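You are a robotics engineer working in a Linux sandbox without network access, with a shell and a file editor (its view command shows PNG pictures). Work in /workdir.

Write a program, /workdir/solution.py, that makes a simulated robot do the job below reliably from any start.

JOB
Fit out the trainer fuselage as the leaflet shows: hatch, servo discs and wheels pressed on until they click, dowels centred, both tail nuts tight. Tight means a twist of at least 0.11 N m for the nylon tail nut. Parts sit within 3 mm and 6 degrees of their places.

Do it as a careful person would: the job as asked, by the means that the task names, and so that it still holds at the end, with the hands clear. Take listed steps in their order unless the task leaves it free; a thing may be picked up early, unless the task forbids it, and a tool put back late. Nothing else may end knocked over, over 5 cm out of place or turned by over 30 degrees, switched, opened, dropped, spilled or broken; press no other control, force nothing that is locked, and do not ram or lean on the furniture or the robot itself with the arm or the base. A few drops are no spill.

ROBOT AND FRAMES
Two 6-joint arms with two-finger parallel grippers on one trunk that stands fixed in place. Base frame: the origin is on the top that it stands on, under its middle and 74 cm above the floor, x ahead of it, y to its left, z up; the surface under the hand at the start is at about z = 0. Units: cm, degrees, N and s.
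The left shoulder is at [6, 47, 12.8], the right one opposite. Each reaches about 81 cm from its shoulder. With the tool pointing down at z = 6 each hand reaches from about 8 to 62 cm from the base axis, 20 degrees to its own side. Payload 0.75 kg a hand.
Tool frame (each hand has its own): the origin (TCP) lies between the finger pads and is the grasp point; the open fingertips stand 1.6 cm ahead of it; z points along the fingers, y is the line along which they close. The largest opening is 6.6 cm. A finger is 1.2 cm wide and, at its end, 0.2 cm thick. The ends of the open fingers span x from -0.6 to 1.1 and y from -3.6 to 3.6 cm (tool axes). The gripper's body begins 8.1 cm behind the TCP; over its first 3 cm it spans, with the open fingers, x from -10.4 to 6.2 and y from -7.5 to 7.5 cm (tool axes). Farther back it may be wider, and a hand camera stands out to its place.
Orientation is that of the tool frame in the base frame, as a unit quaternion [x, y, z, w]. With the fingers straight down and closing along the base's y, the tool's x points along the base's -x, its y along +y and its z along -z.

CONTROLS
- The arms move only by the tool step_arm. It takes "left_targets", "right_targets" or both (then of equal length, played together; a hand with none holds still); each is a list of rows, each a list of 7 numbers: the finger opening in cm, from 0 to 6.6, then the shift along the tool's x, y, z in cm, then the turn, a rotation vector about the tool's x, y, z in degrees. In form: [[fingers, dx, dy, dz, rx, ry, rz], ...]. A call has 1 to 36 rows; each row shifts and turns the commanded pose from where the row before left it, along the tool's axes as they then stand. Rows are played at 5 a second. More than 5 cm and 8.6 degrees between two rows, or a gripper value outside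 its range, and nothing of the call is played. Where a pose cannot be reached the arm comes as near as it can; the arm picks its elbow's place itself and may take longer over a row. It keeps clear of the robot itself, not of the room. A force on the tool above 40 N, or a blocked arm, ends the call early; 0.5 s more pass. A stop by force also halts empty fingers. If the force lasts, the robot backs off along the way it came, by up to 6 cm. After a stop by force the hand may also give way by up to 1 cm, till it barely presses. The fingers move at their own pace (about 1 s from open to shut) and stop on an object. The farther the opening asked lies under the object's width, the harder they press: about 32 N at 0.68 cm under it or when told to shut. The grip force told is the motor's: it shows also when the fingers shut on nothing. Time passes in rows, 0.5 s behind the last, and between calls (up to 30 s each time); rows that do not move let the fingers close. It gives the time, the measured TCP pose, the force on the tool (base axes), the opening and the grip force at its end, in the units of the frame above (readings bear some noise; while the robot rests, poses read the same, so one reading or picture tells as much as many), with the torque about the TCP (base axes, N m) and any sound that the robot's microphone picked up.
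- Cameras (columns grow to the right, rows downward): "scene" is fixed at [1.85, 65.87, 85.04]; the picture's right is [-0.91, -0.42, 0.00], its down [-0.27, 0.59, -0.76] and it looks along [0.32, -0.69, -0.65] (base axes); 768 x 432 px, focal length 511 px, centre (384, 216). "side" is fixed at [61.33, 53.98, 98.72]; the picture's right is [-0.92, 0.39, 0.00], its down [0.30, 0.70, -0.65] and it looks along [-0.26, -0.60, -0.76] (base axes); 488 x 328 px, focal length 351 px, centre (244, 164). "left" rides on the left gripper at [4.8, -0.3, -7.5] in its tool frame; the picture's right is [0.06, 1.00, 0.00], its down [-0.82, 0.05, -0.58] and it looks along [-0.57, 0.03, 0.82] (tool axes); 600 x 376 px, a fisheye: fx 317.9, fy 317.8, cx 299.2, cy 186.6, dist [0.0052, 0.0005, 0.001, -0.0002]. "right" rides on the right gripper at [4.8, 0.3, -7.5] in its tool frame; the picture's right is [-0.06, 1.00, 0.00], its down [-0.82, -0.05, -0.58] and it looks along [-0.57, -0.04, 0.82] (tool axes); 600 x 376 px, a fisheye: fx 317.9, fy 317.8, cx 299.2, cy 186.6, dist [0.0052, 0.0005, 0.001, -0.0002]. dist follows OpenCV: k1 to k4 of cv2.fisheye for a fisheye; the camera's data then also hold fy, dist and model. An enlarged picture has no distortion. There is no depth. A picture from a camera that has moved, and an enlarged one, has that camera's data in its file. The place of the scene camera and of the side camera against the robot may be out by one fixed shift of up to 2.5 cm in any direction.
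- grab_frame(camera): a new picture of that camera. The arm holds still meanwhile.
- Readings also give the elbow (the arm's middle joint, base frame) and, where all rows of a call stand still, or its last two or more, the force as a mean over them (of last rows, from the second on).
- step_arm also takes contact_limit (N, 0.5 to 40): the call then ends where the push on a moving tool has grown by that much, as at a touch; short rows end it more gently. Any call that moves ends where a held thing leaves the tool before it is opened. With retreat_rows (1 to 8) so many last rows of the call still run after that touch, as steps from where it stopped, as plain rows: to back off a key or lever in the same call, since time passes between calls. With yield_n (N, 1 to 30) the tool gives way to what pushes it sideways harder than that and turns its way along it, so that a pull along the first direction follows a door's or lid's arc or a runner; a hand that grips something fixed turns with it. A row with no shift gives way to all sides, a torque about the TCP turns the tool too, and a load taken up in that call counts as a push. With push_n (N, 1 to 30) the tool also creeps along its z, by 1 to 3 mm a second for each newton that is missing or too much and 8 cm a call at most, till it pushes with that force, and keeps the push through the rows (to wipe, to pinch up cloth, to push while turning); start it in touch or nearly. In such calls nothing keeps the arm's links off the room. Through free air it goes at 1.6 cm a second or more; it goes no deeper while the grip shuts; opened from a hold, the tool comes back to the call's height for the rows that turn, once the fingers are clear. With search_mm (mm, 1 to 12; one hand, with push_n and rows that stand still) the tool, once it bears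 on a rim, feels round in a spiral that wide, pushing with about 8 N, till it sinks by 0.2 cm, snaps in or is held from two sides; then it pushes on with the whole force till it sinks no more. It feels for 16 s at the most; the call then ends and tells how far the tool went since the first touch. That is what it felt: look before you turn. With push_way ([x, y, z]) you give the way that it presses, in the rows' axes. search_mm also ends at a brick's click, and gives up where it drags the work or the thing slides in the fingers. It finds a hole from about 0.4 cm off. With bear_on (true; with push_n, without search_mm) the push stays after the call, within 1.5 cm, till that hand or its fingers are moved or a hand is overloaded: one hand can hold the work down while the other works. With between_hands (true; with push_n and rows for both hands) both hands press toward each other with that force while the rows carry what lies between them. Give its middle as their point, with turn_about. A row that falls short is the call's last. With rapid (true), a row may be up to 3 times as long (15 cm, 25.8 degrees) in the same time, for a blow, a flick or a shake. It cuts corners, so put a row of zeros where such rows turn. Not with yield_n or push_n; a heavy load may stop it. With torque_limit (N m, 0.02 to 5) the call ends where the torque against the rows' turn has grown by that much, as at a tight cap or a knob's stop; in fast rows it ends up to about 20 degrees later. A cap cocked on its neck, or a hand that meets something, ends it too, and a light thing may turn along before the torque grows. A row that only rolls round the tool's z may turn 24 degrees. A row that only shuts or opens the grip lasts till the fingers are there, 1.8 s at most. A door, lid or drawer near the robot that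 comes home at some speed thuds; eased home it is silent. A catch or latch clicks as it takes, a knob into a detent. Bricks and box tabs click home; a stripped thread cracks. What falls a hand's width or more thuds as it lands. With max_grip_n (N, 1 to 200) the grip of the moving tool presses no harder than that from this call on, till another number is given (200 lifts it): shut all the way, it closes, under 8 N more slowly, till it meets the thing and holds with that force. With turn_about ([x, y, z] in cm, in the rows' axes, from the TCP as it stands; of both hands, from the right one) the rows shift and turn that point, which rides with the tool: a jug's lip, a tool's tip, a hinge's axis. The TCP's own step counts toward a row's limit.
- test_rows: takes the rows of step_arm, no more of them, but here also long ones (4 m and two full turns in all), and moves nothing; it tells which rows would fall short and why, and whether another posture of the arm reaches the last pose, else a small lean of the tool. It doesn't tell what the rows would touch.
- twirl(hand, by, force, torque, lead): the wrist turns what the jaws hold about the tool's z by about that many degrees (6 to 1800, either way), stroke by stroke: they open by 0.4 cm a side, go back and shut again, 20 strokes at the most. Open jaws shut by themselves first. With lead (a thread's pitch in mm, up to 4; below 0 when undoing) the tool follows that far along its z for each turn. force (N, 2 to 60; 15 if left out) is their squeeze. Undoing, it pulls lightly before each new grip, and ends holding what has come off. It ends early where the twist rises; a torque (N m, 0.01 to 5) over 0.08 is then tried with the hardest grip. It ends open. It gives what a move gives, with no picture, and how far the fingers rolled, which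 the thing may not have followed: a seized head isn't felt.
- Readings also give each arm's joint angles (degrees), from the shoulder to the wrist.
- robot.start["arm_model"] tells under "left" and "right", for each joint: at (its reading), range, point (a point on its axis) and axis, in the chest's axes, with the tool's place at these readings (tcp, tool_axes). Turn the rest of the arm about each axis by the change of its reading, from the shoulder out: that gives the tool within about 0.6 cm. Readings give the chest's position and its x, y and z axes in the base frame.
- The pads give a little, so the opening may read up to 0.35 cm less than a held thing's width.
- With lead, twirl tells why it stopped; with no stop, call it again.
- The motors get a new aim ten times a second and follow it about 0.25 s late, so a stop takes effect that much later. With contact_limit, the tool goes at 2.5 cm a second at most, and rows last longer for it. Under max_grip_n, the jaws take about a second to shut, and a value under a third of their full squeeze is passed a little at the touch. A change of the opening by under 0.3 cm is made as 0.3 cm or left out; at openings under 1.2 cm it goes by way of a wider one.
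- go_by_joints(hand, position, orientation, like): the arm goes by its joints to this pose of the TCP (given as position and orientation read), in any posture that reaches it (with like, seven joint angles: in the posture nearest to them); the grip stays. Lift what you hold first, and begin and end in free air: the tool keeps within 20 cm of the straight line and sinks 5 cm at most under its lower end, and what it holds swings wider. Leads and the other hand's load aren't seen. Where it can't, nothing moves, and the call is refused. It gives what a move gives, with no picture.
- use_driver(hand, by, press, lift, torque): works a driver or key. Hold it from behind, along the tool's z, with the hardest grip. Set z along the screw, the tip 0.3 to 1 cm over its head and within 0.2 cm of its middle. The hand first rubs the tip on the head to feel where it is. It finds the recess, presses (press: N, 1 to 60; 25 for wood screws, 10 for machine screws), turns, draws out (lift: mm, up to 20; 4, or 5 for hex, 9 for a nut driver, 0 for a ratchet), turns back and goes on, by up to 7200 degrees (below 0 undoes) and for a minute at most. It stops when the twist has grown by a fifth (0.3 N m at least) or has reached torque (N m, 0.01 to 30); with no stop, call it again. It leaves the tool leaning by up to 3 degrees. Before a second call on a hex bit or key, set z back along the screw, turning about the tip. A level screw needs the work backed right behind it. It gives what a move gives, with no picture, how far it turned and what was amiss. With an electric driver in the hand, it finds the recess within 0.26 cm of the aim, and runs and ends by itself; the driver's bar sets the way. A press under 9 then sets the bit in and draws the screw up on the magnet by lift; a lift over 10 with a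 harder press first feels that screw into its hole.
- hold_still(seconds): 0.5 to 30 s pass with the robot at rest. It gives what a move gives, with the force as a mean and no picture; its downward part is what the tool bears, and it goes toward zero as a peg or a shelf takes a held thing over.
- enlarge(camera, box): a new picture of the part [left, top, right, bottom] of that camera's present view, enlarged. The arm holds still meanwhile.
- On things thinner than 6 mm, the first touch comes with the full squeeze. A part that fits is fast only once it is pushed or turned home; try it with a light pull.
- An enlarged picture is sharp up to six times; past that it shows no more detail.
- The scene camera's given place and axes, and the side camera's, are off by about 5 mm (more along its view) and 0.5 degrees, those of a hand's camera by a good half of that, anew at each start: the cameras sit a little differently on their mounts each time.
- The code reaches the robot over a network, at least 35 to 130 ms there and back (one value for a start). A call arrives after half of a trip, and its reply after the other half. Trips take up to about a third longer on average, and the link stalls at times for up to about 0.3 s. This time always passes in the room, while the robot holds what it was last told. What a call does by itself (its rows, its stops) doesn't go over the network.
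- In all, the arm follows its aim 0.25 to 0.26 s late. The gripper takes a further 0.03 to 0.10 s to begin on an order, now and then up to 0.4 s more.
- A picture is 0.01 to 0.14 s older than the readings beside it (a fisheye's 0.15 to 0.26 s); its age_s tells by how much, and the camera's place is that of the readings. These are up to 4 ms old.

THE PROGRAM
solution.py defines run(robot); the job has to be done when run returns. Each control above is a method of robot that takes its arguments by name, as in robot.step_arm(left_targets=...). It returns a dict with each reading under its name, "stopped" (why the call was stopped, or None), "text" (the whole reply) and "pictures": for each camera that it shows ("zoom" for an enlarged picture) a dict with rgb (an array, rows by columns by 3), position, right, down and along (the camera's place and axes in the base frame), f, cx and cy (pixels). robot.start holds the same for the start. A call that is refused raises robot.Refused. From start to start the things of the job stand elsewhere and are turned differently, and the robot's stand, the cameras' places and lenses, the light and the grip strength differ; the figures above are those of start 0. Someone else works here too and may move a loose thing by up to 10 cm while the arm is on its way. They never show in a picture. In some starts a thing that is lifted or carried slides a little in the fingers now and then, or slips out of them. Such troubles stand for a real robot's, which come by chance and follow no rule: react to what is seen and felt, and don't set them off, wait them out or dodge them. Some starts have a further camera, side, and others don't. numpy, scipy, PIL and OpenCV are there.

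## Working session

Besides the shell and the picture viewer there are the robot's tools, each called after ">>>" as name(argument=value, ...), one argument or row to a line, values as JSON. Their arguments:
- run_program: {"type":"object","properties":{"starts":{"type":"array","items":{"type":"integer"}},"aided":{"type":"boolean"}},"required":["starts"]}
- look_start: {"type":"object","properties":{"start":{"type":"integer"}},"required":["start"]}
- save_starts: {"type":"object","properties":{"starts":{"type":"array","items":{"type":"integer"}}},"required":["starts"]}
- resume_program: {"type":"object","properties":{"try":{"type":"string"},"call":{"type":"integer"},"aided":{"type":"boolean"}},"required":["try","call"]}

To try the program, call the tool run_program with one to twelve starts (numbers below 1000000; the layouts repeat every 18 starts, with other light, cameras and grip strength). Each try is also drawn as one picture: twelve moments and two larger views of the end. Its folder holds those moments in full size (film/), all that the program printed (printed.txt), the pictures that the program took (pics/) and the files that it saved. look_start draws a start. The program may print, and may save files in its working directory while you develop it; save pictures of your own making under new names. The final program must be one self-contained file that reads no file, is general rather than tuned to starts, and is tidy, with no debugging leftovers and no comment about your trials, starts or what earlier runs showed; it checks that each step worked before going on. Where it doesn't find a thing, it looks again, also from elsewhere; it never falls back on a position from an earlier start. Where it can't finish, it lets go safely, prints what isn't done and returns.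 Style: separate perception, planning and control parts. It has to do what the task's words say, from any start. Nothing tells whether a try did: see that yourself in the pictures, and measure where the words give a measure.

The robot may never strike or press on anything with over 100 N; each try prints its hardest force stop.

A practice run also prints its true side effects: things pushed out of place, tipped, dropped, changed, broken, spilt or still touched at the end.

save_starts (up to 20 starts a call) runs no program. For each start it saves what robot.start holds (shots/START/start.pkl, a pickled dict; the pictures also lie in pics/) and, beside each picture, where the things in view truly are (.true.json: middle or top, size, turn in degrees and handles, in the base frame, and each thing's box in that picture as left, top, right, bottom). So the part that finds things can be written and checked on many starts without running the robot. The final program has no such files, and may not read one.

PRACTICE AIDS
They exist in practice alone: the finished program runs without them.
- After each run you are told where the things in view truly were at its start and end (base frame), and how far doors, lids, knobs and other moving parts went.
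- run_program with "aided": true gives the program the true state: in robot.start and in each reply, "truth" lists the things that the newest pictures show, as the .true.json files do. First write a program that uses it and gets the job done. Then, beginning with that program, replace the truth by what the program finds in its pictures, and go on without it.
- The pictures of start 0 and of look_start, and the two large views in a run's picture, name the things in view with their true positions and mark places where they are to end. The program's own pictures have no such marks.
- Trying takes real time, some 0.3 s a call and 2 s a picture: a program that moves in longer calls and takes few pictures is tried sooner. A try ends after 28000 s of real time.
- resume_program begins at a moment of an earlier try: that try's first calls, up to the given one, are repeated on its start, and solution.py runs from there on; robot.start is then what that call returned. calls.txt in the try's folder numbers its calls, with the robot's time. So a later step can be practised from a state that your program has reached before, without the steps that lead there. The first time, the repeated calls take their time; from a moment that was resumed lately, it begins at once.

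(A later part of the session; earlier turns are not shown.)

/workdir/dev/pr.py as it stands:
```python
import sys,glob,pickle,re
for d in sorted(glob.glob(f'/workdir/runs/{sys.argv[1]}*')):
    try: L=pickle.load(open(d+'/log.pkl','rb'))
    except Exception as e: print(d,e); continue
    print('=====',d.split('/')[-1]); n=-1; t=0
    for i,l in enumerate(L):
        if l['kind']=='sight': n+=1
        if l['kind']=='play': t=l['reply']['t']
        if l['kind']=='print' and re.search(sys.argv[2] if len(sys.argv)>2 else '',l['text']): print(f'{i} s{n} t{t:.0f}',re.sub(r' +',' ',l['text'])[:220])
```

View /workdir/v/a.png

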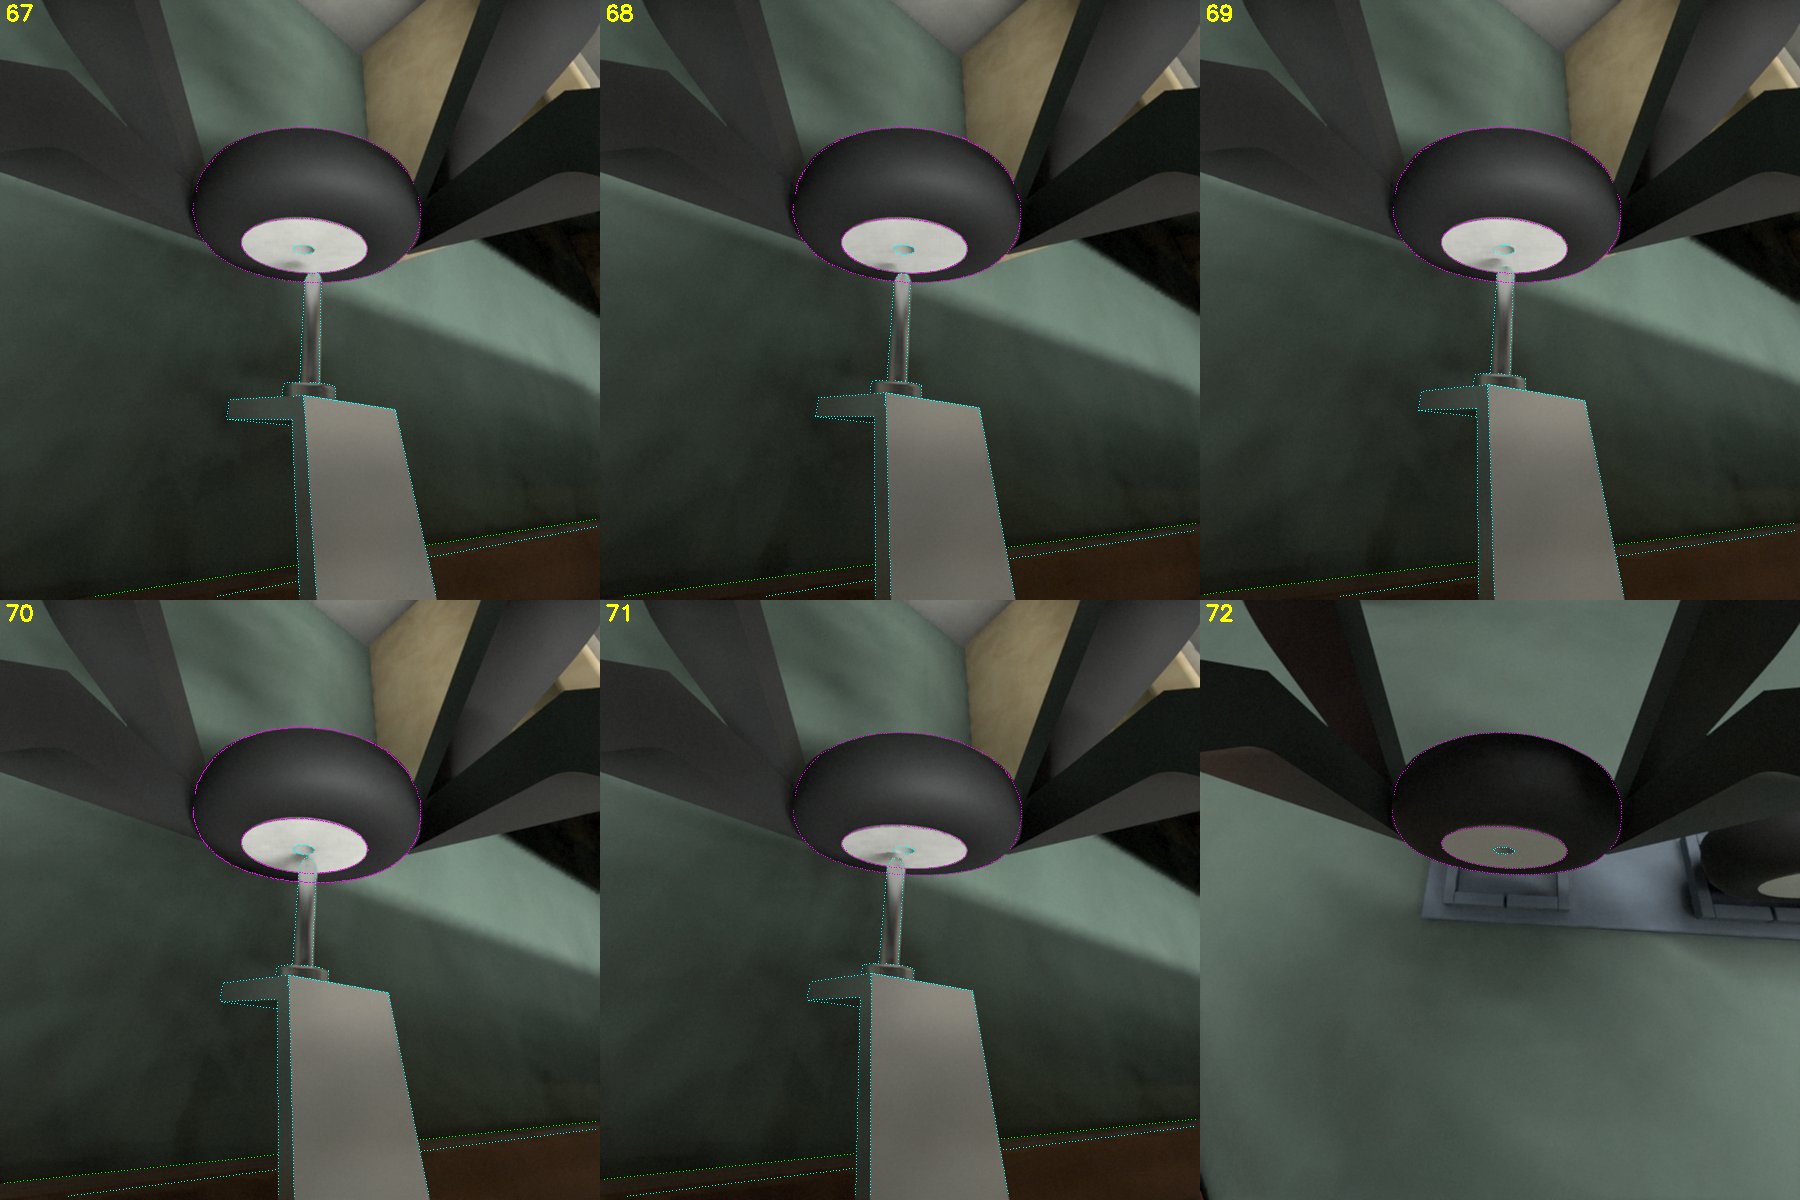

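```bash
cd /workdir; for r in 14 11 4; do python dev/pr.py 026_start$r 'wheel|shove|press|wiggled|stuck' | awk -v n=$r '/=====/{on=($2=="026_start" n)} on' | grep -v 'snap$' -A0 | cut -c1-200 | tail -28; done; python dev/show.py 026_start14 84 112 | cut -c1-220
```

```text
282 s38 t298 wiggled [ 0.09 -0.18 1.02]
308 s41 t298 right wheel try 1 miss [-0.04 -0.04 -0.06]
312 s41 t314 wiggled [-0.04 0.17 -0.05]
322 s42 t314 right wheel try 2 miss [ 0.02 -0.08 0.01]
326 s42 t322 wiggled [ 0.19 -0.11 0.27]
352 s45 t322 right wheel try 3 miss [ 0.01 -0.13 0.04]
356 s45 t338 wiggled [-0.07 -0.07 1.05]
382 s48 t338 right wheel try 4 miss [-0.01 -0.1 0.11]
386 s48 t354 wiggled [-0.21 -0.07 1.34]
403 s50 t354 right wheel try 5 miss [ 0.11 -0.1 0. ]
407 s50 t367 wiggled [-0.26 -0.05 1.25]
430 s53 t367 right wheel try 6 miss [-0.01 -0.04 0.02]
434 s53 t382 wiggled [-0.12 0.31 -0.08]
440 s54 t387 stuck 1.9 1.15 1.88
441 s54 t387 right wheel short 1.88 
445 s54 t393 shove from [-0.08 -2.14 0.11] 4.46
447 s54 t396 shoved 1.45 1.88 [ 0.42 -1.53 0.4 ] 
449 s54 t398 press 0.45 [ 0.47 -1.36 0.53] [27.6, -9.1, -5.2] 
451 s54 t401 press 0.72 [ 0.45 -1.34 0.53] [27.9, -7.2, -6.6] 
--
460 s55 t408 right wheel seen 0.62 short 0.26 aside 0.43 angle 3.51
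465 s56 t418 left wheel TROUBLE it is not where it was at [-9.57 -9.64 3.57] from [-9.57 -9.64 3.57]
535 s65 t482 left wheel NOT SEATED
598 s71 t538 wheel grip miss [-0.08 -0.14 -0.02] width -0.34 tilt 27.52 left 32.7
602 s72 t540 left wheel short -21.3 
603 s72 t540 left wheel TROUBLE out of reach at [ -9.62 -11.68 3.62] from [ -9.62 -11.68 3.62]
610 s73 t544 left wheel seen 0.91 short -21.31 aside 0.26 angle 28.05
611 s73 t544 left wheel NOT SEATED
===== 026_start11
242 s36 t251 press 0.45 [-0. -0.07 -0.04] [3.6, 3.3, 16.6] 
--
372 s51 t349 wiggled [ 0.3 -0.15 -0.11]
514 s66 t458 wheel grip miss [ 0.12 -0.02 -0.1 ] width -0.35 tilt 0.38 left 30.0
548 s71 t470 right wheel try 0 miss [-0.02 -0.07 0.03]
552 s71 t485 wiggled [-0.11 0.76 -0.02]
558 s72 t487 right wheel short 1.09 
562 s72 t491 shove from [ 0.04 -1.3 0.1 ] 4.54
564 s72 t493 shoved 1.45 1.09 [-0.05 -0.11 0.08] 
566 s72 t496 press 0.45 [-0.09 0.34 -0.13] [11.8, 0.1, -0.7] 
568 s72 t499 press 0.72 [-0.11 0.46 -0.1 ] [19.6, -1.4, 0.1] 
--
573 s72 t504 right wheel TROUBLE stopped in row 4 (left hand): the held thing left the tool; the commanded pose is now the measured one at [-9.5 -9.67 4. ] from [12.18 14.83 2.75]
577 s73 t504 right wheel seen 0.83 short 0.11 aside 0.27 angle 0.59
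589 s74 t523 wheel grip miss [ 0.06 0.01 -0.05] width -0.35 tilt 1.56 left 30.4
616 s78 t531 left wheel try 0 miss [-0.07 -0.09 0. ]
620 s78 t542 wiggled [ 0.1 -1.14 -0.13]
626 s79 t545 left wheel short 0.11 
628 s79 t548 press 0.45 [ 0.08 -0.07 -0.12] [-15.6, 7.9, -0.8] 
--
637 s80 t555 left wheel seen 0.92 short -0.05 aside 0.35 angle 1.14
===== 026_start4
50 s11 t100 wheel grip miss [ 0.09 -0.09 0.06] width -0.3 tilt 29.13 right 27.4
79 s16 t110 right wheel TROUBLE stopped (right hand): the force on the tool passed its limit at 40 N (the readings are from after the stop); the commanded pose is now the measured one at [16.2 25.5 2.
104 s19 t150 right wheel NOT SEATED
105 s19 t150 right wheel FAILED no grip reaches both the part and its place
117 s20 t167 wheel grip miss [ 0.01 -0.04 -0.06] width -0.35 tilt 22.1 left 27.6
134 s23 t177 left wheel try 0 miss [ 0.01 -0.1 -0.11]
141 s24 t186 wiggled [-0.01 -0.79 -0.13]
147 s25 t191 stuck 1.41 -0.05 0.29
150 s25 t195 stuck 0.29 -0.05 0.29
151 s25 t195 left wheel short 0.29 
153 s25 t198 press 0.45 [-0.03 0. -0.12] [-15.2, 8.3, -2.0] 
--
162 s26 t205 left wheel seen 0.94 short 0.17 aside 0.33 angle 0.86
84   homed [0.06 0.09 0.09]
85   homed [ 0.05 -0.33  0.1 ]
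86 >> right wheel try 0 miss [ 0.04 -0.17  0.08]
87   homed [ 0.1  -0.74  0.12]
88 t133.1 l enter/wiggle/push n11  tip [-10.12 -12.26   4.04] lag [ 1.64  0.83  0.82  0.46 -0.64  0.18] --+--+ F [2.9 1.1 0. ] o5.12  
89   homed [-0.04 -0.85  0.99]
90 >> wiggled [-0.04 -0.12  0.95]
91   homed [ 0.54  0.76 -0.08]
92   homed [ 0.26  0.48 -0.18]
93   homed [ 0.06  0.25 -0.05]
95   fit s17 wheel q0.80 n361 s0.1 d [-0.  0.  0.] [ 0.24 -0.18 -0.02]
96   fit s17 wheel q0.80 n360 s0.0 d [-0.  0.  0.] [ 0.22  0.01 -0.02]
97   fit s17 fuselage q0.58 n869 s2.2 d [-0.05  0.05 -0.03] [0.05 0.01 0.01]
98   homed [ 0.05  0.06 -0.01]
99   homed [-0.04 -0.25 -0.03]
100 >> right wheel try 1 miss [-0.03 -0.09 -0.04]
101   homed [-0.04 -0.19 -0.12]
103   fit s18 wheel q0.80 n356 s0.1 d [ 0.  0. -0.] [-0.02 -0.12 -0.03]
104   fit s18 wheel q0.81 n351 s0.1 d [-0. -0. -0.] [-0.01 -0.12 -0.04]
105   fit s18 fuselage q0.44 n906 s1.8 d [ 0.02  0.04 -0.02] [-0.04  0.   -0.11]
106 t140.6 l advance/stroke/follow n3  tip [-10.04 -11.17   2.8 ] lag [ 0.44  2.26  0.84  0.04 -0.35 -0.14] --+--+ F [13.6 -8.3 -2.4] o5.12  
107 >> right wheel short 1.28 
108 t141.5 l carry_out/let_go/set_fingers n1  tip [-10.22 -11.1    3.02] lag [ 0.28  2.16  0.66  0.02 -0.27 -0.13] --+--+ F [11.7 -8.6 -1.1] o6.22  
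109 t143.3 l shove/slide/follow n6  tip [ -9.97 -13.04   3.53] lag [-0.32  1.03  0.21  0.51  0.36 -0.18] ++--++ F [-1.7  0.2 -0.1] o6.22  
110 t144.4 l let_go/shove/set_fingers n1  tip [-10.02 -13.1    3.52] lag [-0.33  1.12  0.1   0.48  0.21 -0.27] ++--++ F [ 4.6 -2.9  2.1] o4.52  
111 >> shove from [-0.12 -1.77  0.21] 4.52
```

```bash
cd /workdir; wc -l src/*.py; cat src/52_grips.py src/54_plan.py
```

```text
   104 src/10_geometry.py
    58 src/15_arm.py
   108 src/20_solids.py
    68 src/30_shapes.py
    77 src/32_parts.py
   208 src/40_fit.py
   175 src/42_detect.py
    95 src/44_calibration.py
   129 src/46_scene.py
    68 src/50_room.py
   155 src/52_grips.py
   252 src/54_plan.py
   175 src/60_hand.py
   163 src/65_insert.py
   290 src/70_job.py
  2125 total


# ======================================================================================================
# PLANNING: how parts are held and where they go
# ======================================================================================================
MAX_OPENING, NUT_OPENING = 6.6, 2.7


class Grip:
    """A pose of the tool in a part's frame. The fingertips go `depth` past the point; they close along the part's y
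    turned by `yaw`, and the tool is tilted about that line. `cost` tells how much less sure the hold is."""

    def __init__(self, point, yaw, tilt, width, depth=0.0, cost=0.0, aside=0.3):
        self.tool = pose(point) @ spin("z", yaw) @ spin("y", 180 - tilt) @ shift(-aside, 0, depth - 1.6)
        self.width, self.cost = width, cost + (tilt / 45) ** 2
        self.open, self.loose = min(MAX_OPENING, width + 1.6), min(MAX_OPENING, max(width + 0.7, 1.3))


def upright_grips(point, yaw, width, steepest=45, cost=0.0):
    """Grips from above, either way round, with the lowest corner of the fingertips at the point's height."""
    return [Grip(point + 0.5 * abs(np.sin(np.radians(tilt))) * UP, yaw + turn, tilt, width, cost=cost)
            for turn in (0, 180) for tilt in np.arange(-steepest, steepest + 1, 7.5)]


def tailplane_grips():
    """Across the chord, near either tip."""
    return [Grip((x, side * y, 0.3), yaw, tilt, width, depth, cost + 0.75 - depth)
            for x, y, width, cost in ((-0.62, 9.5, 5.95, 0), (-0.75, 11, 5.7, 0.5)) for side in (1, -1) for yaw in (90, 270)
            for tilt in (-30, -15, 0, 15, 30) for depth in (0.75, 0.15)]


def fin_grips():
    """By its faces, low or high; or, with less of a hold, by its edges near the top or by an end of its foot."""
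    return (upright_grips((-0.5, 0, 4.0), 0, FIN_THICKNESS, 60) + upright_grips((-1.8, 0, 7.5), 0, FIN_THICKNESS, 60, 0.5)
            + upright_grips((-1.9, 0, 8.4), 90, 4.9, 52.5, 5)
            + [Grip((0, side * 3.3, 0.3), 90 + turn, side * way * tilt, 4.0, 0, 6)
               for side in (1, -1) for turn, way in ((0, -1), (180, 1)) for tilt in (22.5, 30, 37.5, 45, 52.5)])


def nut_grip(tilt):
    """The lowest corner of the fingertips stays just above the nut's foot, and passes it the more the tool leans."""
    sine, cosine = np.sin(np.radians(tilt)), np.cos(np.radians(tilt))
    return Grip((0.5 * sine * abs(sine), 0, 0.75), 0, tilt, 1.8, (0.52 - 0.5 * abs(sine)) / cosine)


GRIPS = {
    TANK: upright_grips((0, 0, 2.4), 0, 4.0),
    HATCH: upright_grips((0, 0, 1.15), 0, 1.6) + upright_grips((0, 0, 1.15), 90, 3.4, 37.5, 0.3),
    PACK: upright_grips((0, 0, 1.9), 90, 3.0),
    RECEIVER: upright_grips((0, 0, 1.0), 90, 2.8),
    SERVO: upright_grips((0, 0, 2.75), 90, 2.0),
    DISC: upright_grips((0, 0, 0.15), 0, 2.4, 30),
    DOWEL: [Grip((0, 5.2, 0), 270, tilt, 0.6, 0.5) for tilt in range(0, 61, 10)],
    TAILPLANE: tailplane_grips(),
    FIN: fin_grips(),
    NUT: [nut_grip(tilt) for tilt in range(-60, 61, 5)],
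    WHEEL: [Grip((0, 0, 0), 90, tilt, 2 * WHEEL_RADIUS, 0.8, aside=0.5) for tilt in (-24, -16, *range(-10, 11, 2), 16, 24)],
}
GRIPS = {kind: [grip for grip in grips if Room(kind.solids).gap(moved_balls(grip.tool, BODY_BALLS), 1) > 0.4]
         for kind, grips in GRIPS.items()}
POKES = [grip for yaw in range(0, 180, 15) for grip in upright_grips((0, 0, 0.1), yaw, 0)]


def likenesses(kind):
    """The turns of a round part after which it is as it was."""
    if kind in (DOWEL, WHEEL):
        return np.array([spin("z", flip) @ spin("y", roll) for flip in (0, 180) for roll in range(-72, 73, 3 if kind is WHEEL else 72)])
    return np.array([spin("z", turn) for turn in range(0, 360, 360 if kind.period else 15)])


class Gate:
    """A narrow place that a part enters when it is `before` short of its seat. It finds its way in if its `points`
    come within `capture` of their places; with a `pivot` it can only be swung about that."""

    def __init__(self, before, capture, points=((0, 0, 0),), pivot=None):
        self.before, self.capture, self.points, self.pivot = before, capture, np.array(points, float), pivot


class Seat:
    """A part's place. It is in the open from `clear` before it, goes in along `way` through a gate and perhaps a
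    `second` one, and may have to be pressed, with up to `clicks` newtons, till it clicks. It is let go `short` of its place."""

    def __init__(self, name, kind, position, gate, clear, way=-UP, clicks=0, short=0.0, second=None):
        self.name, self.kind, self.pose, self.way = name, kind, pose(position), np.array(way, float)
        self.gate, self.second, self.depth, self.clear, self.clicks, self.short = gate, second, gate.before, clear, clicks, short

    @classmethod
    def spot(cls, kind, where):
        """A place to put a part down for a while."""
        seat = cls("spot", kind, (0, 0, 0), Gate(0, 0.4), 2.5)
        seat.pose = where
        return seat

    def before(self, distance):
        return pose(-distance * self.way)

    def shortfall(self, where):
        """How far a part at this pose has yet to go along the way, and how far it is off to the side."""
        apart = apply(self.pose, self.kind.centre) - apply(where, self.kind.centre)
        return apart @ self.way, np.linalg.norm(np.cross(apart, self.way))

    def holds(self, where):
        """Whether a part at this pose is at least partly in."""
        short, aside = self.shortfall(where)
        return short < self.depth - 0.2 and aside < 0.35


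def ends(x, y):
    return (x, y, 0), (-x, -y, 0)


SERVO_SEAT, DOWEL_TIP = TRAY - FLANGE, [(0, -DOWEL_HALF_LENGTH, 0)]
SEATS = [
    Seat("tank", TANK, (-6.85, 0, BAY_FLOOR), Gate(0.7, 0.3, ends(4, 0)), 5.8),
    Seat("hatch", HATCH, (-6.25, 0, RIM - 0.48), Gate(0.48, 0.15, ends(5, 0)), 2.5, clicks=32),
    Seat("battery pack", PACK, (POCKETS[0][0], 0, 9.6), Gate(1.8, 0.2, ends(0, 2.5)), 4.3),
    Seat("receiver", RECEIVER, (POCKETS[1][0], 0, 10.6), Gate(0.8, 0.13, ends(0, 2)), 3.3),
    *[Seat(f"servo {n}", SERVO, (POCKETS[n + 1][0], 0, SERVO_SEAT), Gate(FLANGE, 0.13, ends(0, 2)), 5.0) for n in (1, 2, 3)],
    *[Seat(f"servo disc {n}", DISC, (POCKETS[n + 1][0], SHAFT_Y, SERVO_SEAT + 3.8), Gate(0.4, 0.1), 2.0, clicks=29)
      for n in (1, 2, 3)],
    *[Seat(f"{name} dowel", DOWEL, (x, 0, DOWEL_HEIGHT), Gate(DOWEL_HALF_LENGTH + 4, 0.11, DOWEL_TIP), 11.5, (0, -1, 0),
           second=Gate(DOWEL_HALF_LENGTH - 3.6, 0.11, DOWEL_TIP, (0, 1.6, 0))) for name, x in zip(("front", "rear"), DOWEL_HOLES)],
    Seat("tailplane", TAILPLANE, (STUD_X, 0, TAIL_SEAT), Gate(STUD_TOP - TAIL_SEAT, 0.13, ends(0, STUD_Y)), 3.8),
    Seat("fin", FIN, (STUD_X, 0, TAIL_SEAT + 0.6), Gate(STUD_TOP - TAIL_SEAT - 0.6, 0.13, ends(0, STUD_Y)), 3.2),
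    *[Seat(f"{name} tail nut", NUT, (STUD_X, side * STUD_Y, TAIL_SEAT + 1), Gate(STUD_TOP - TAIL_SEAT - 1, 0.11), 2.8, short=0.35)
      for name, side in zip(SIDES, (1, -1))],
    *[Seat(f"{name} wheel", WHEEL, (AXLE_X, side * (COLLAR_Y + WHEEL_HALF_WIDTH), AXLE_Z),
           Gate(AXLE_END - COLLAR_Y, 0.13, [(0, -side * WHEEL_HALF_WIDTH, 0)]), clear, (0, -side, 0), clicks=24, short=short)
      for name, side, clear, short in (("right", -1, 2.7, 1.2), ("left", 1, 3.8, 0))],
]


class Aims:
    """Small offsets at which a gate may truly lie; each try that fails makes those near it less likely."""

    def __init__(self, seat, gate, count=300):
        self.way, self.gate, entry = seat.way, gate, seat.before(gate.before) @ seat.pose
        self.points, across = apply(entry, gate.points), 1 - np.abs(seat.way)
        if gate.pivot is None:
            centre, spread = self.points.mean(0), np.r_[0.11 * across, np.radians(0.9) * seat.way * (len(self.points) > 1)]
        else:
            centre, spread = apply(entry, gate.pivot), np.radians(1.2) * np.eye(6)[5]
        twists = np.vstack([np.zeros(6), RANDOM.normal(size=(count, 6)) * spread])
        self.offsets = [pose(centre) @ twist_pose(twist) @ pose(-centre) for twist in twists]
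        self.places, self.chances = np.array([apply(offset, self.points) for offset in self.offsets]), np.ones(count + 1)

    def reach(self, places):
        apart = np.linalg.norm(np.cross(self.places - places[..., None, :, :], self.way), axis=-1).max(-1)
        return 1 / (1 + (apart / self.gate.capture) ** 4)

    def best(self):
        return self.offsets[np.argmax(self.reach(self.places) @ self.chances) if self.chances.min() < 1 else 0]

    def rule_out(self, offset):
        self.chances *= 1 - 0.85 * self.reach(apply(offset, self.points))


# ======================================================================================================
# PLANNING: grasps, views and routes
# ======================================================================================================
PARKED = {"left": np.array([0, -28, 104, 0, 100, 0.0]), "right": np.array([15, -28, 104, 0, 100, 0.0])}
SKINS = {kind: skin(kind.solids, 0.4 + kind.radius / 15) for kind in KIT}


class Trouble(Exception):
    """Something did not go as planned."""


class Stopped(Trouble):
    """The robot ended a move early."""


class Plan:
    """A hand and a grip, with the poses that the part is deemed to have where it lies and where it goes."""

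    def __init__(self, cost, side, grip, thing, lying, seat, seated):
        self.cost, self.side, self.grip = cost, side, grip
        self.thing, self.lying, self.seat, self.seated = thing, lying, seat, seated

    def pick(self, back=0.0):
        return self.lying @ self.grip.tool @ shift(z=-back)

    def put(self):
        return self.seated @ self.grip.tool


def approach_distance(kind, grip):
    """How far the tool has to draw back for its fingertips to be well clear of the part."""
    points = apply(inverse(grip.tool), SKINS[kind][:, :3])
    return 1.6 - points[np.abs(points[:, 0]) < 2, 2].min() + 2.5


def touching_distance(room, tool, balls, way):
    """How far back along a way a tool has to be for it only just to touch something."""
    back = 4.0
    for step in 2 * 0.5 ** np.arange(8):
        back += step if room.gap(moved_balls(pose(-back * way) @ tool, balls), 0.1) <= 0 else -step
    return back


class Planner:
    def __init__(self, calibration, scene):
        self.calibration, self.scene, self.setbacks = calibration, scene, []

    def room(self, without=None, more=(), table=0.0):
        """Everything in the way, with the robot's mast and the feet of its arms; the table may be deemed lower."""
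        robot = [rod(5.8, "z", (0, 0), (0, 9), "black", sides=12), rod(2.6, "z", (0, 0), (0, 110), "black", sides=8)]
        robot += [rod(radius, "z", arm.shoulder[:2], (0, top), "black", sides=12)
                  for arm in self.calibration.arms.values() for radius, top in ((11, 2.5), (7.5, 15))]
        return Room(placed(BENCH[:1], shift(z=table)) + BENCH[1:] + FUSELAGE.solids + self.scene.solids(without) + list(more)
                    + placed(robot, inverse(self.calibration.fuselage)))

    def slack(self, side, tools):
        """Degrees left to the joints' limits; the elbow's nearness to the end wall counts as such a limit."""
        arm, joints = self.calibration.arms[side], self.calibration.joints(side, tools)
        way, raised = np.radians(joints[..., 0] - heading(self.calibration.fuselage)), np.radians(joints[..., 1])
        reach = np.minimum(*[(30 * np.sin(raised) + ahead * np.cos(raised)) * np.cos(way) for ahead in (0, 6)])
        room = apply(inverse(self.calibration.fuselage), arm.shoulder)[0] + reach - 2 * np.abs(np.sin(way)) - 4.2 - END_WALL
        return np.fmin(arm.slack(joints), 3 + 8 * (room - 0.3))

    def costs(self, room, stations, openings, least):
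        """For each hand the cost of each row of tool poses, by their nearness to joint limits, things and setbacks."""
        slack = {side: self.slack(side, stations).min(-1) for side in SIDES}
        gaps = np.full(len(stations), -1.0)
        for index in np.nonzero(np.maximum(*slack.values()) > 3)[0]:
            gaps[index] = 1.0
            for tool in stations[index]:
                if gaps[index] > least:
                    gaps[index] = room.hand_gap(tool, openings[index], gaps[index])
        tightness = np.where(gaps > least, 3 * (1 - gaps) ** 3, np.inf)
        costs = {side: tightness + np.where(s > 3, (np.maximum(28 - s, 0) / 11) ** 2, np.inf) for side, s in slack.items()}
        for side, tool in self.setbacks:
            costs[side] += 3 * np.exp(-np.sum(((stations[:, 0] - tool) * [2, 2, 2, 0.25]) ** 2, axis=(1, 2)))
        return costs

    def grip_costs(self, kind, where, room, stations, opening, least):
        """For each hand and grip, the cost and the best of the poses that the part may be deemed to have."""
        poses, grips = where @ likenesses(kind), GRIPS[kind]
        tools = np.array([stations(like @ grip.tool, grip) for grip in grips for like in poses])
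        costs = self.costs(room, tools, np.repeat([opening(grip) for grip in grips], len(poses)), least)
        steep = np.degrees(np.arccos(np.clip(-tools[:, 0, 2, 2], -1, 1))) / 90
        costs = {side: (cost + steep ** 2).reshape(len(grips), -1) for side, cost in costs.items()}
        return {side: (cost.min(1), poses[cost.argmin(1)]) for side, cost in costs.items()}

    def pick_costs(self, thing, where):
        backs = {grip: approach_distance(thing.kind, grip) for grip in GRIPS[thing.kind]}
        stations = lambda tool, grip: [tool, tool @ shift(z=-1.5), tool @ shift(z=-backs[grip]), shift(z=3) @ tool]
        return self.grip_costs(thing.kind, where, self.room(thing, table=-0.8), stations, lambda grip: grip.open, 0.1)

    def seat_costs(self, seat):
        stations = lambda tool, grip: [*(seat.before(before) @ tool for before in (seat.short, seat.depth, seat.clear)),
                                       seat.before(seat.short) @ tool @ shift(z=-2.5)]
        return self.grip_costs(seat.kind, seat.pose, self.room(table=-0.8), stations, lambda grip: grip.loose, -0.12)

    @staticmethod
    def join(thing, picks, seat, seats):
        """The best way to take a thing to a seat with one grip."""
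        plans = [Plan(picks[side][0][n] + seats[side][0][n] + grip.cost, side, grip, thing, picks[side][1][n], seat, seats[side][1][n])
                 for side in SIDES for n, grip in enumerate(GRIPS[thing.kind])]
        return min(plans, key=lambda plan: plan.cost)

    def choose(self, things, seat):
        """The best plan for one of these things; it may take the thing to a spot on the table for a new grip first."""
        seats, picks = self.seat_costs(seat), {thing: self.pick_costs(thing, thing.pose) for thing in things}
        best = min((self.join(thing, picks[thing], seat, seats) for thing in things), key=lambda plan: plan.cost)
        if best.cost > 9 and not seat.kind.stand:
            thing = min(things, key=lambda t: min(cost.min() for cost, _ in picks[t].values()))
            best = self.relay(thing, seat, best.cost - 3) or best
        return best if np.isfinite(best.cost) else None

    def relay(self, thing, seat, least=np.inf):
        """A plan to move a thing to a spot from which it is easily taken to its seat."""
        picks, seats, best = self.pick_costs(thing, thing.pose), self.seat_costs(seat), None
        enough = 2.5 + sum(min(cost.min() for cost, _ in costs.values()) for costs in (picks, seats))
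        for spot in self.free_spots(thing, 30):
            first = self.join(thing, picks, spot, self.seat_costs(spot))
            if first.cost < least:
                total = first.cost + self.join(thing, self.pick_costs(thing, spot.pose), seat, seats).cost
                if total < least:
                    best, least = first, total
            if least < enough:
                break
        return best

    def covered(self, seat):
        """The loose things that will be hard to get at once a seat above them is filled."""
        roof = Room(placed(seat.kind.solids, shift(z=-seat.pose[2, 3]) @ seat.pose))
        return [thing for thing in self.scene.loose
                if thing.kind is not seat.kind and roof.gap(moved_balls(thing.pose, SKINS[thing.kind]), 6) < 6]

    def free_spots(self, thing, count):
        room, spots = self.room(thing, table=-9), []
        for number, (x, y, turn) in enumerate(RANDOM.uniform((-35, 11, -70), (10, 32, 70), (20 * count, 3))):
            spot, gap = Seat.spot(thing.kind, shift(x, y) @ spin("z", turn)), 3 if number < 10 * count else 1.5
            if len(spots) < count and room.gap(moved_balls(spot.pose, SKINS[thing.kind]), gap) >= gap:
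                spots.append(spot)
        return spots

    def nudge(self, thing, seat):
        """How the right hand's shut fingertips can swing one end of the tailplane round on its stand, to where there is
        room to grip it: their first and last poses, and the pose that the tailplane is then due to have."""
        seats, room, plate, options = self.seat_costs(seat), self.room(thing), Room(thing.solids()), []
        for end, distance in itertools.product((1, -1), (-3.6, -2.6, -1.6, 1.6, 2.6, 3.6, 4.6)):
            turn = spin("z", -end * np.degrees(distance / (RIB_Y + 10)))
            there = thing.pose @ shift(y=-end * RIB_Y) @ turn @ shift(y=end * RIB_Y)
            options.append((self.join(thing, self.pick_costs(thing, there), seat, seats).cost + 0.5 * abs(distance), end, distance, there))
        for cost, end, distance, there in sorted(options, key=lambda option: option[0]):
            way, stations = np.sign(distance) * thing.pose[:3, 0], []
            for poke in POKES:
                tool = thing.pose @ shift(y=10 * end) @ poke.tool
                touch = pose(-touching_distance(plate, tool, hand_balls(0), way) * way) @ tool
                stations.append([pose(move) @ touch for move in (-0.5 * way, abs(distance) * way, 3 * UP - 0.5 * way)])
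            costs = self.costs(room, np.array(stations), np.zeros(len(POKES)), 0.2)["right"] + [poke.cost for poke in POKES]
            if np.isfinite(cost + costs.min()):
                return *stations[costs.argmin()][:2], there
        raise Trouble("it lies where no hand can get at it")

    def swing(self, nut, seat):
        """The hand, its tool poses along the widest clockwise stroke that there is room for round a nut, and which of
        these is best to come in by."""
        room, best = self.room(nut), (0, None, None)
        for side, grip in itertools.product(SIDES, GRIPS[NUT]):
            tools = np.array([shift(z=0.1) @ seat.pose @ spin("z", -yaw) @ grip.tool for yaw in range(0, 360, 5)])
            free = [slack > 4 and room.hand_gap(tool, NUT_OPENING, 0.3) > 0.2 for tool, slack in zip(tools, self.slack(side, tools))]
            for first in np.nonzero(free)[0]:
                count = min(np.argmin(np.roll(free, -first)), 25)
                if count - grip.cost > best[0]:
                    best = count - grip.cost, side, np.roll(tools, -first, 0)[:count]
        _, side, tools = best
        if best[0] < 4:
            raise Trouble("there is no room to turn it")
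        ease = [min(slack / 20, room.hand_gap(tool, NUT_OPENING, 1)) for tool, slack in zip(tools, self.slack(side, tools @ shift(z=-2.5)))]
        return side, tools, np.argmax(ease)

    def view(self, point, distance, sides=SIDES):
        """A hand and a tool pose whose camera looks down on a point."""
        room, options = self.room(), []
        for side in sides:
            outward = point - apply(inverse(self.calibration.fuselage), self.calibration.arms[side].shoulder)
            for swing, tilt, share in itertools.product((0, -45, 45, -90, 90), range(-10, 51, 10), (1, 0.8)):
                turn = spin("z", np.degrees(np.arctan2(outward[1], outward[0])) + swing) @ spin("y", 180 - tilt)
                tool = pose(point) @ turn @ shift(-4.8, 0, 7.5 - share * distance)
                slack = self.slack(side, tool)
                if slack > 5:
                    options.append(((tilt / 30) ** 2 + abs(swing) / 90 + 4 * (1 - share) + 5 / slack, side, tool))
        for _, side, tool in sorted(options, key=lambda option: option[0]):
            if self.gap(room, side, self.calibration.joints(side, tool), hand_balls(MAX_OPENING), 2.5) >= 2.5:
                return side, tool
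        raise Trouble("no view of that place")

    def gap(self, room, side, joints, balls, most):
        links = self.calibration.links(side, joints)
        most = room.gap(moved_balls(links[-1], balls), most)
        return room.gap(arm_balls(links), room.gap(moved_balls(links[-1], BODY_BALLS), most))

    def freest(self, side, start, moves, balls, without=None):
        """The first of these straight moves that takes the hand no nearer to things, or else the best of them."""
        room, ranks = self.room(without), []
        now = min(self.gap(room, side, self.calibration.joints(side, start), balls, 1) - 0.1, 0.6)
        for goal in moves:
            path = self.calibration.joints(side, np.array([blend(start, goal, share) for share in (0.3, 0.6, 1)]))
            if self.calibration.arms[side].slack(path).min() > -4:
                ranks.append((min(self.gap(room, side, joints, balls, now) for joints in path), goal))
                if ranks[-1][0] >= now:
                    return goal
        return max(ranks, key=lambda rank: rank[0], default=(0, start))[1]

    def lift(self, side, tool, balls, thing):
        return self.freest(side, tool, [shift(z=height) @ tool for height in (3.5, 2.5, 1.5)], balls, thing)

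    def withdrawal(self, side, tool, balls, distance):
        moves = [move for share in (1, 0.6, 0.3) for move in (tool @ shift(z=-share * distance), shift(z=share * distance) @ tool)]
        return self.freest(side, tool, moves, balls)

    def route(self, side, start, goal, balls, without=None):
        """Joint readings from start to goal by a few corners; the margin to things grows from both ends."""
        room, arm = self.room(without), self.calibration.arms[side]
        ends = [(joints, self.gap(room, side, joints, balls, 3)) for joints in (start, goal)]

        def free(first, last, margin):
            count = int(arm.sweep(first, last) / 1.2) + 2
            for joints in np.linspace(first, last, count)[np.argsort(np.arange(count) * 0.618 % 1)]:
                wanted = min(margin, *(gap - 0.15 + 0.08 * margin * arm.sweep(joints, end) for end, gap in ends))
                if self.gap(room, side, joints, balls, wanted) < wanted - 1e-6:
                    return False
            return True

        def branches(path, margin):
            end = path[-1]
            moves = [np.array([0, -lift, fold * lift, 0, (1 - fold) * lift * level, 0])
                     for lift in (5, 10, 17, 25, 35) for fold, level in ((0, 0), (0.5, 0), (0, 1))]
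            moves += list(RANDOM.normal((0, -12, 0, 0, 0, 0), (9, 8, 12, 8, 12, 12), (70, 6)) * np.linspace(1, 0.2, 70)[:, None])
            found = (path + [end + move] for move in moves
                     if arm.slack(end + move) > min(3, arm.slack(end)) and free(end, end + move, margin))
            return list(itertools.islice(found, 12))

        trees = [[start]], [[goal]]
        for margin, afresh in ((2.5, True), (1.5, True), (0.8, True), (0.3, True), (0.3, False), (0.3, False)):
            if afresh and free(start, goal, margin):
                return [start, goal]
            trees = [tree[:1] + [longer for path in (tree[:1] if afresh else tree[-3:]) for longer in branches(path, margin)]
                     for tree in trees]
            pairs = sorted(itertools.product(*trees), key=lambda p: sum(map(arm.sweep, p[0] + p[1][::-1], p[0][1:] + p[1][::-1])))
            for first, last in pairs[::1 + len(pairs) // 300]:
                if free(first[-1], last[-1], margin):
                    return first + last[::-1]
        raise Trouble("no free route")
```

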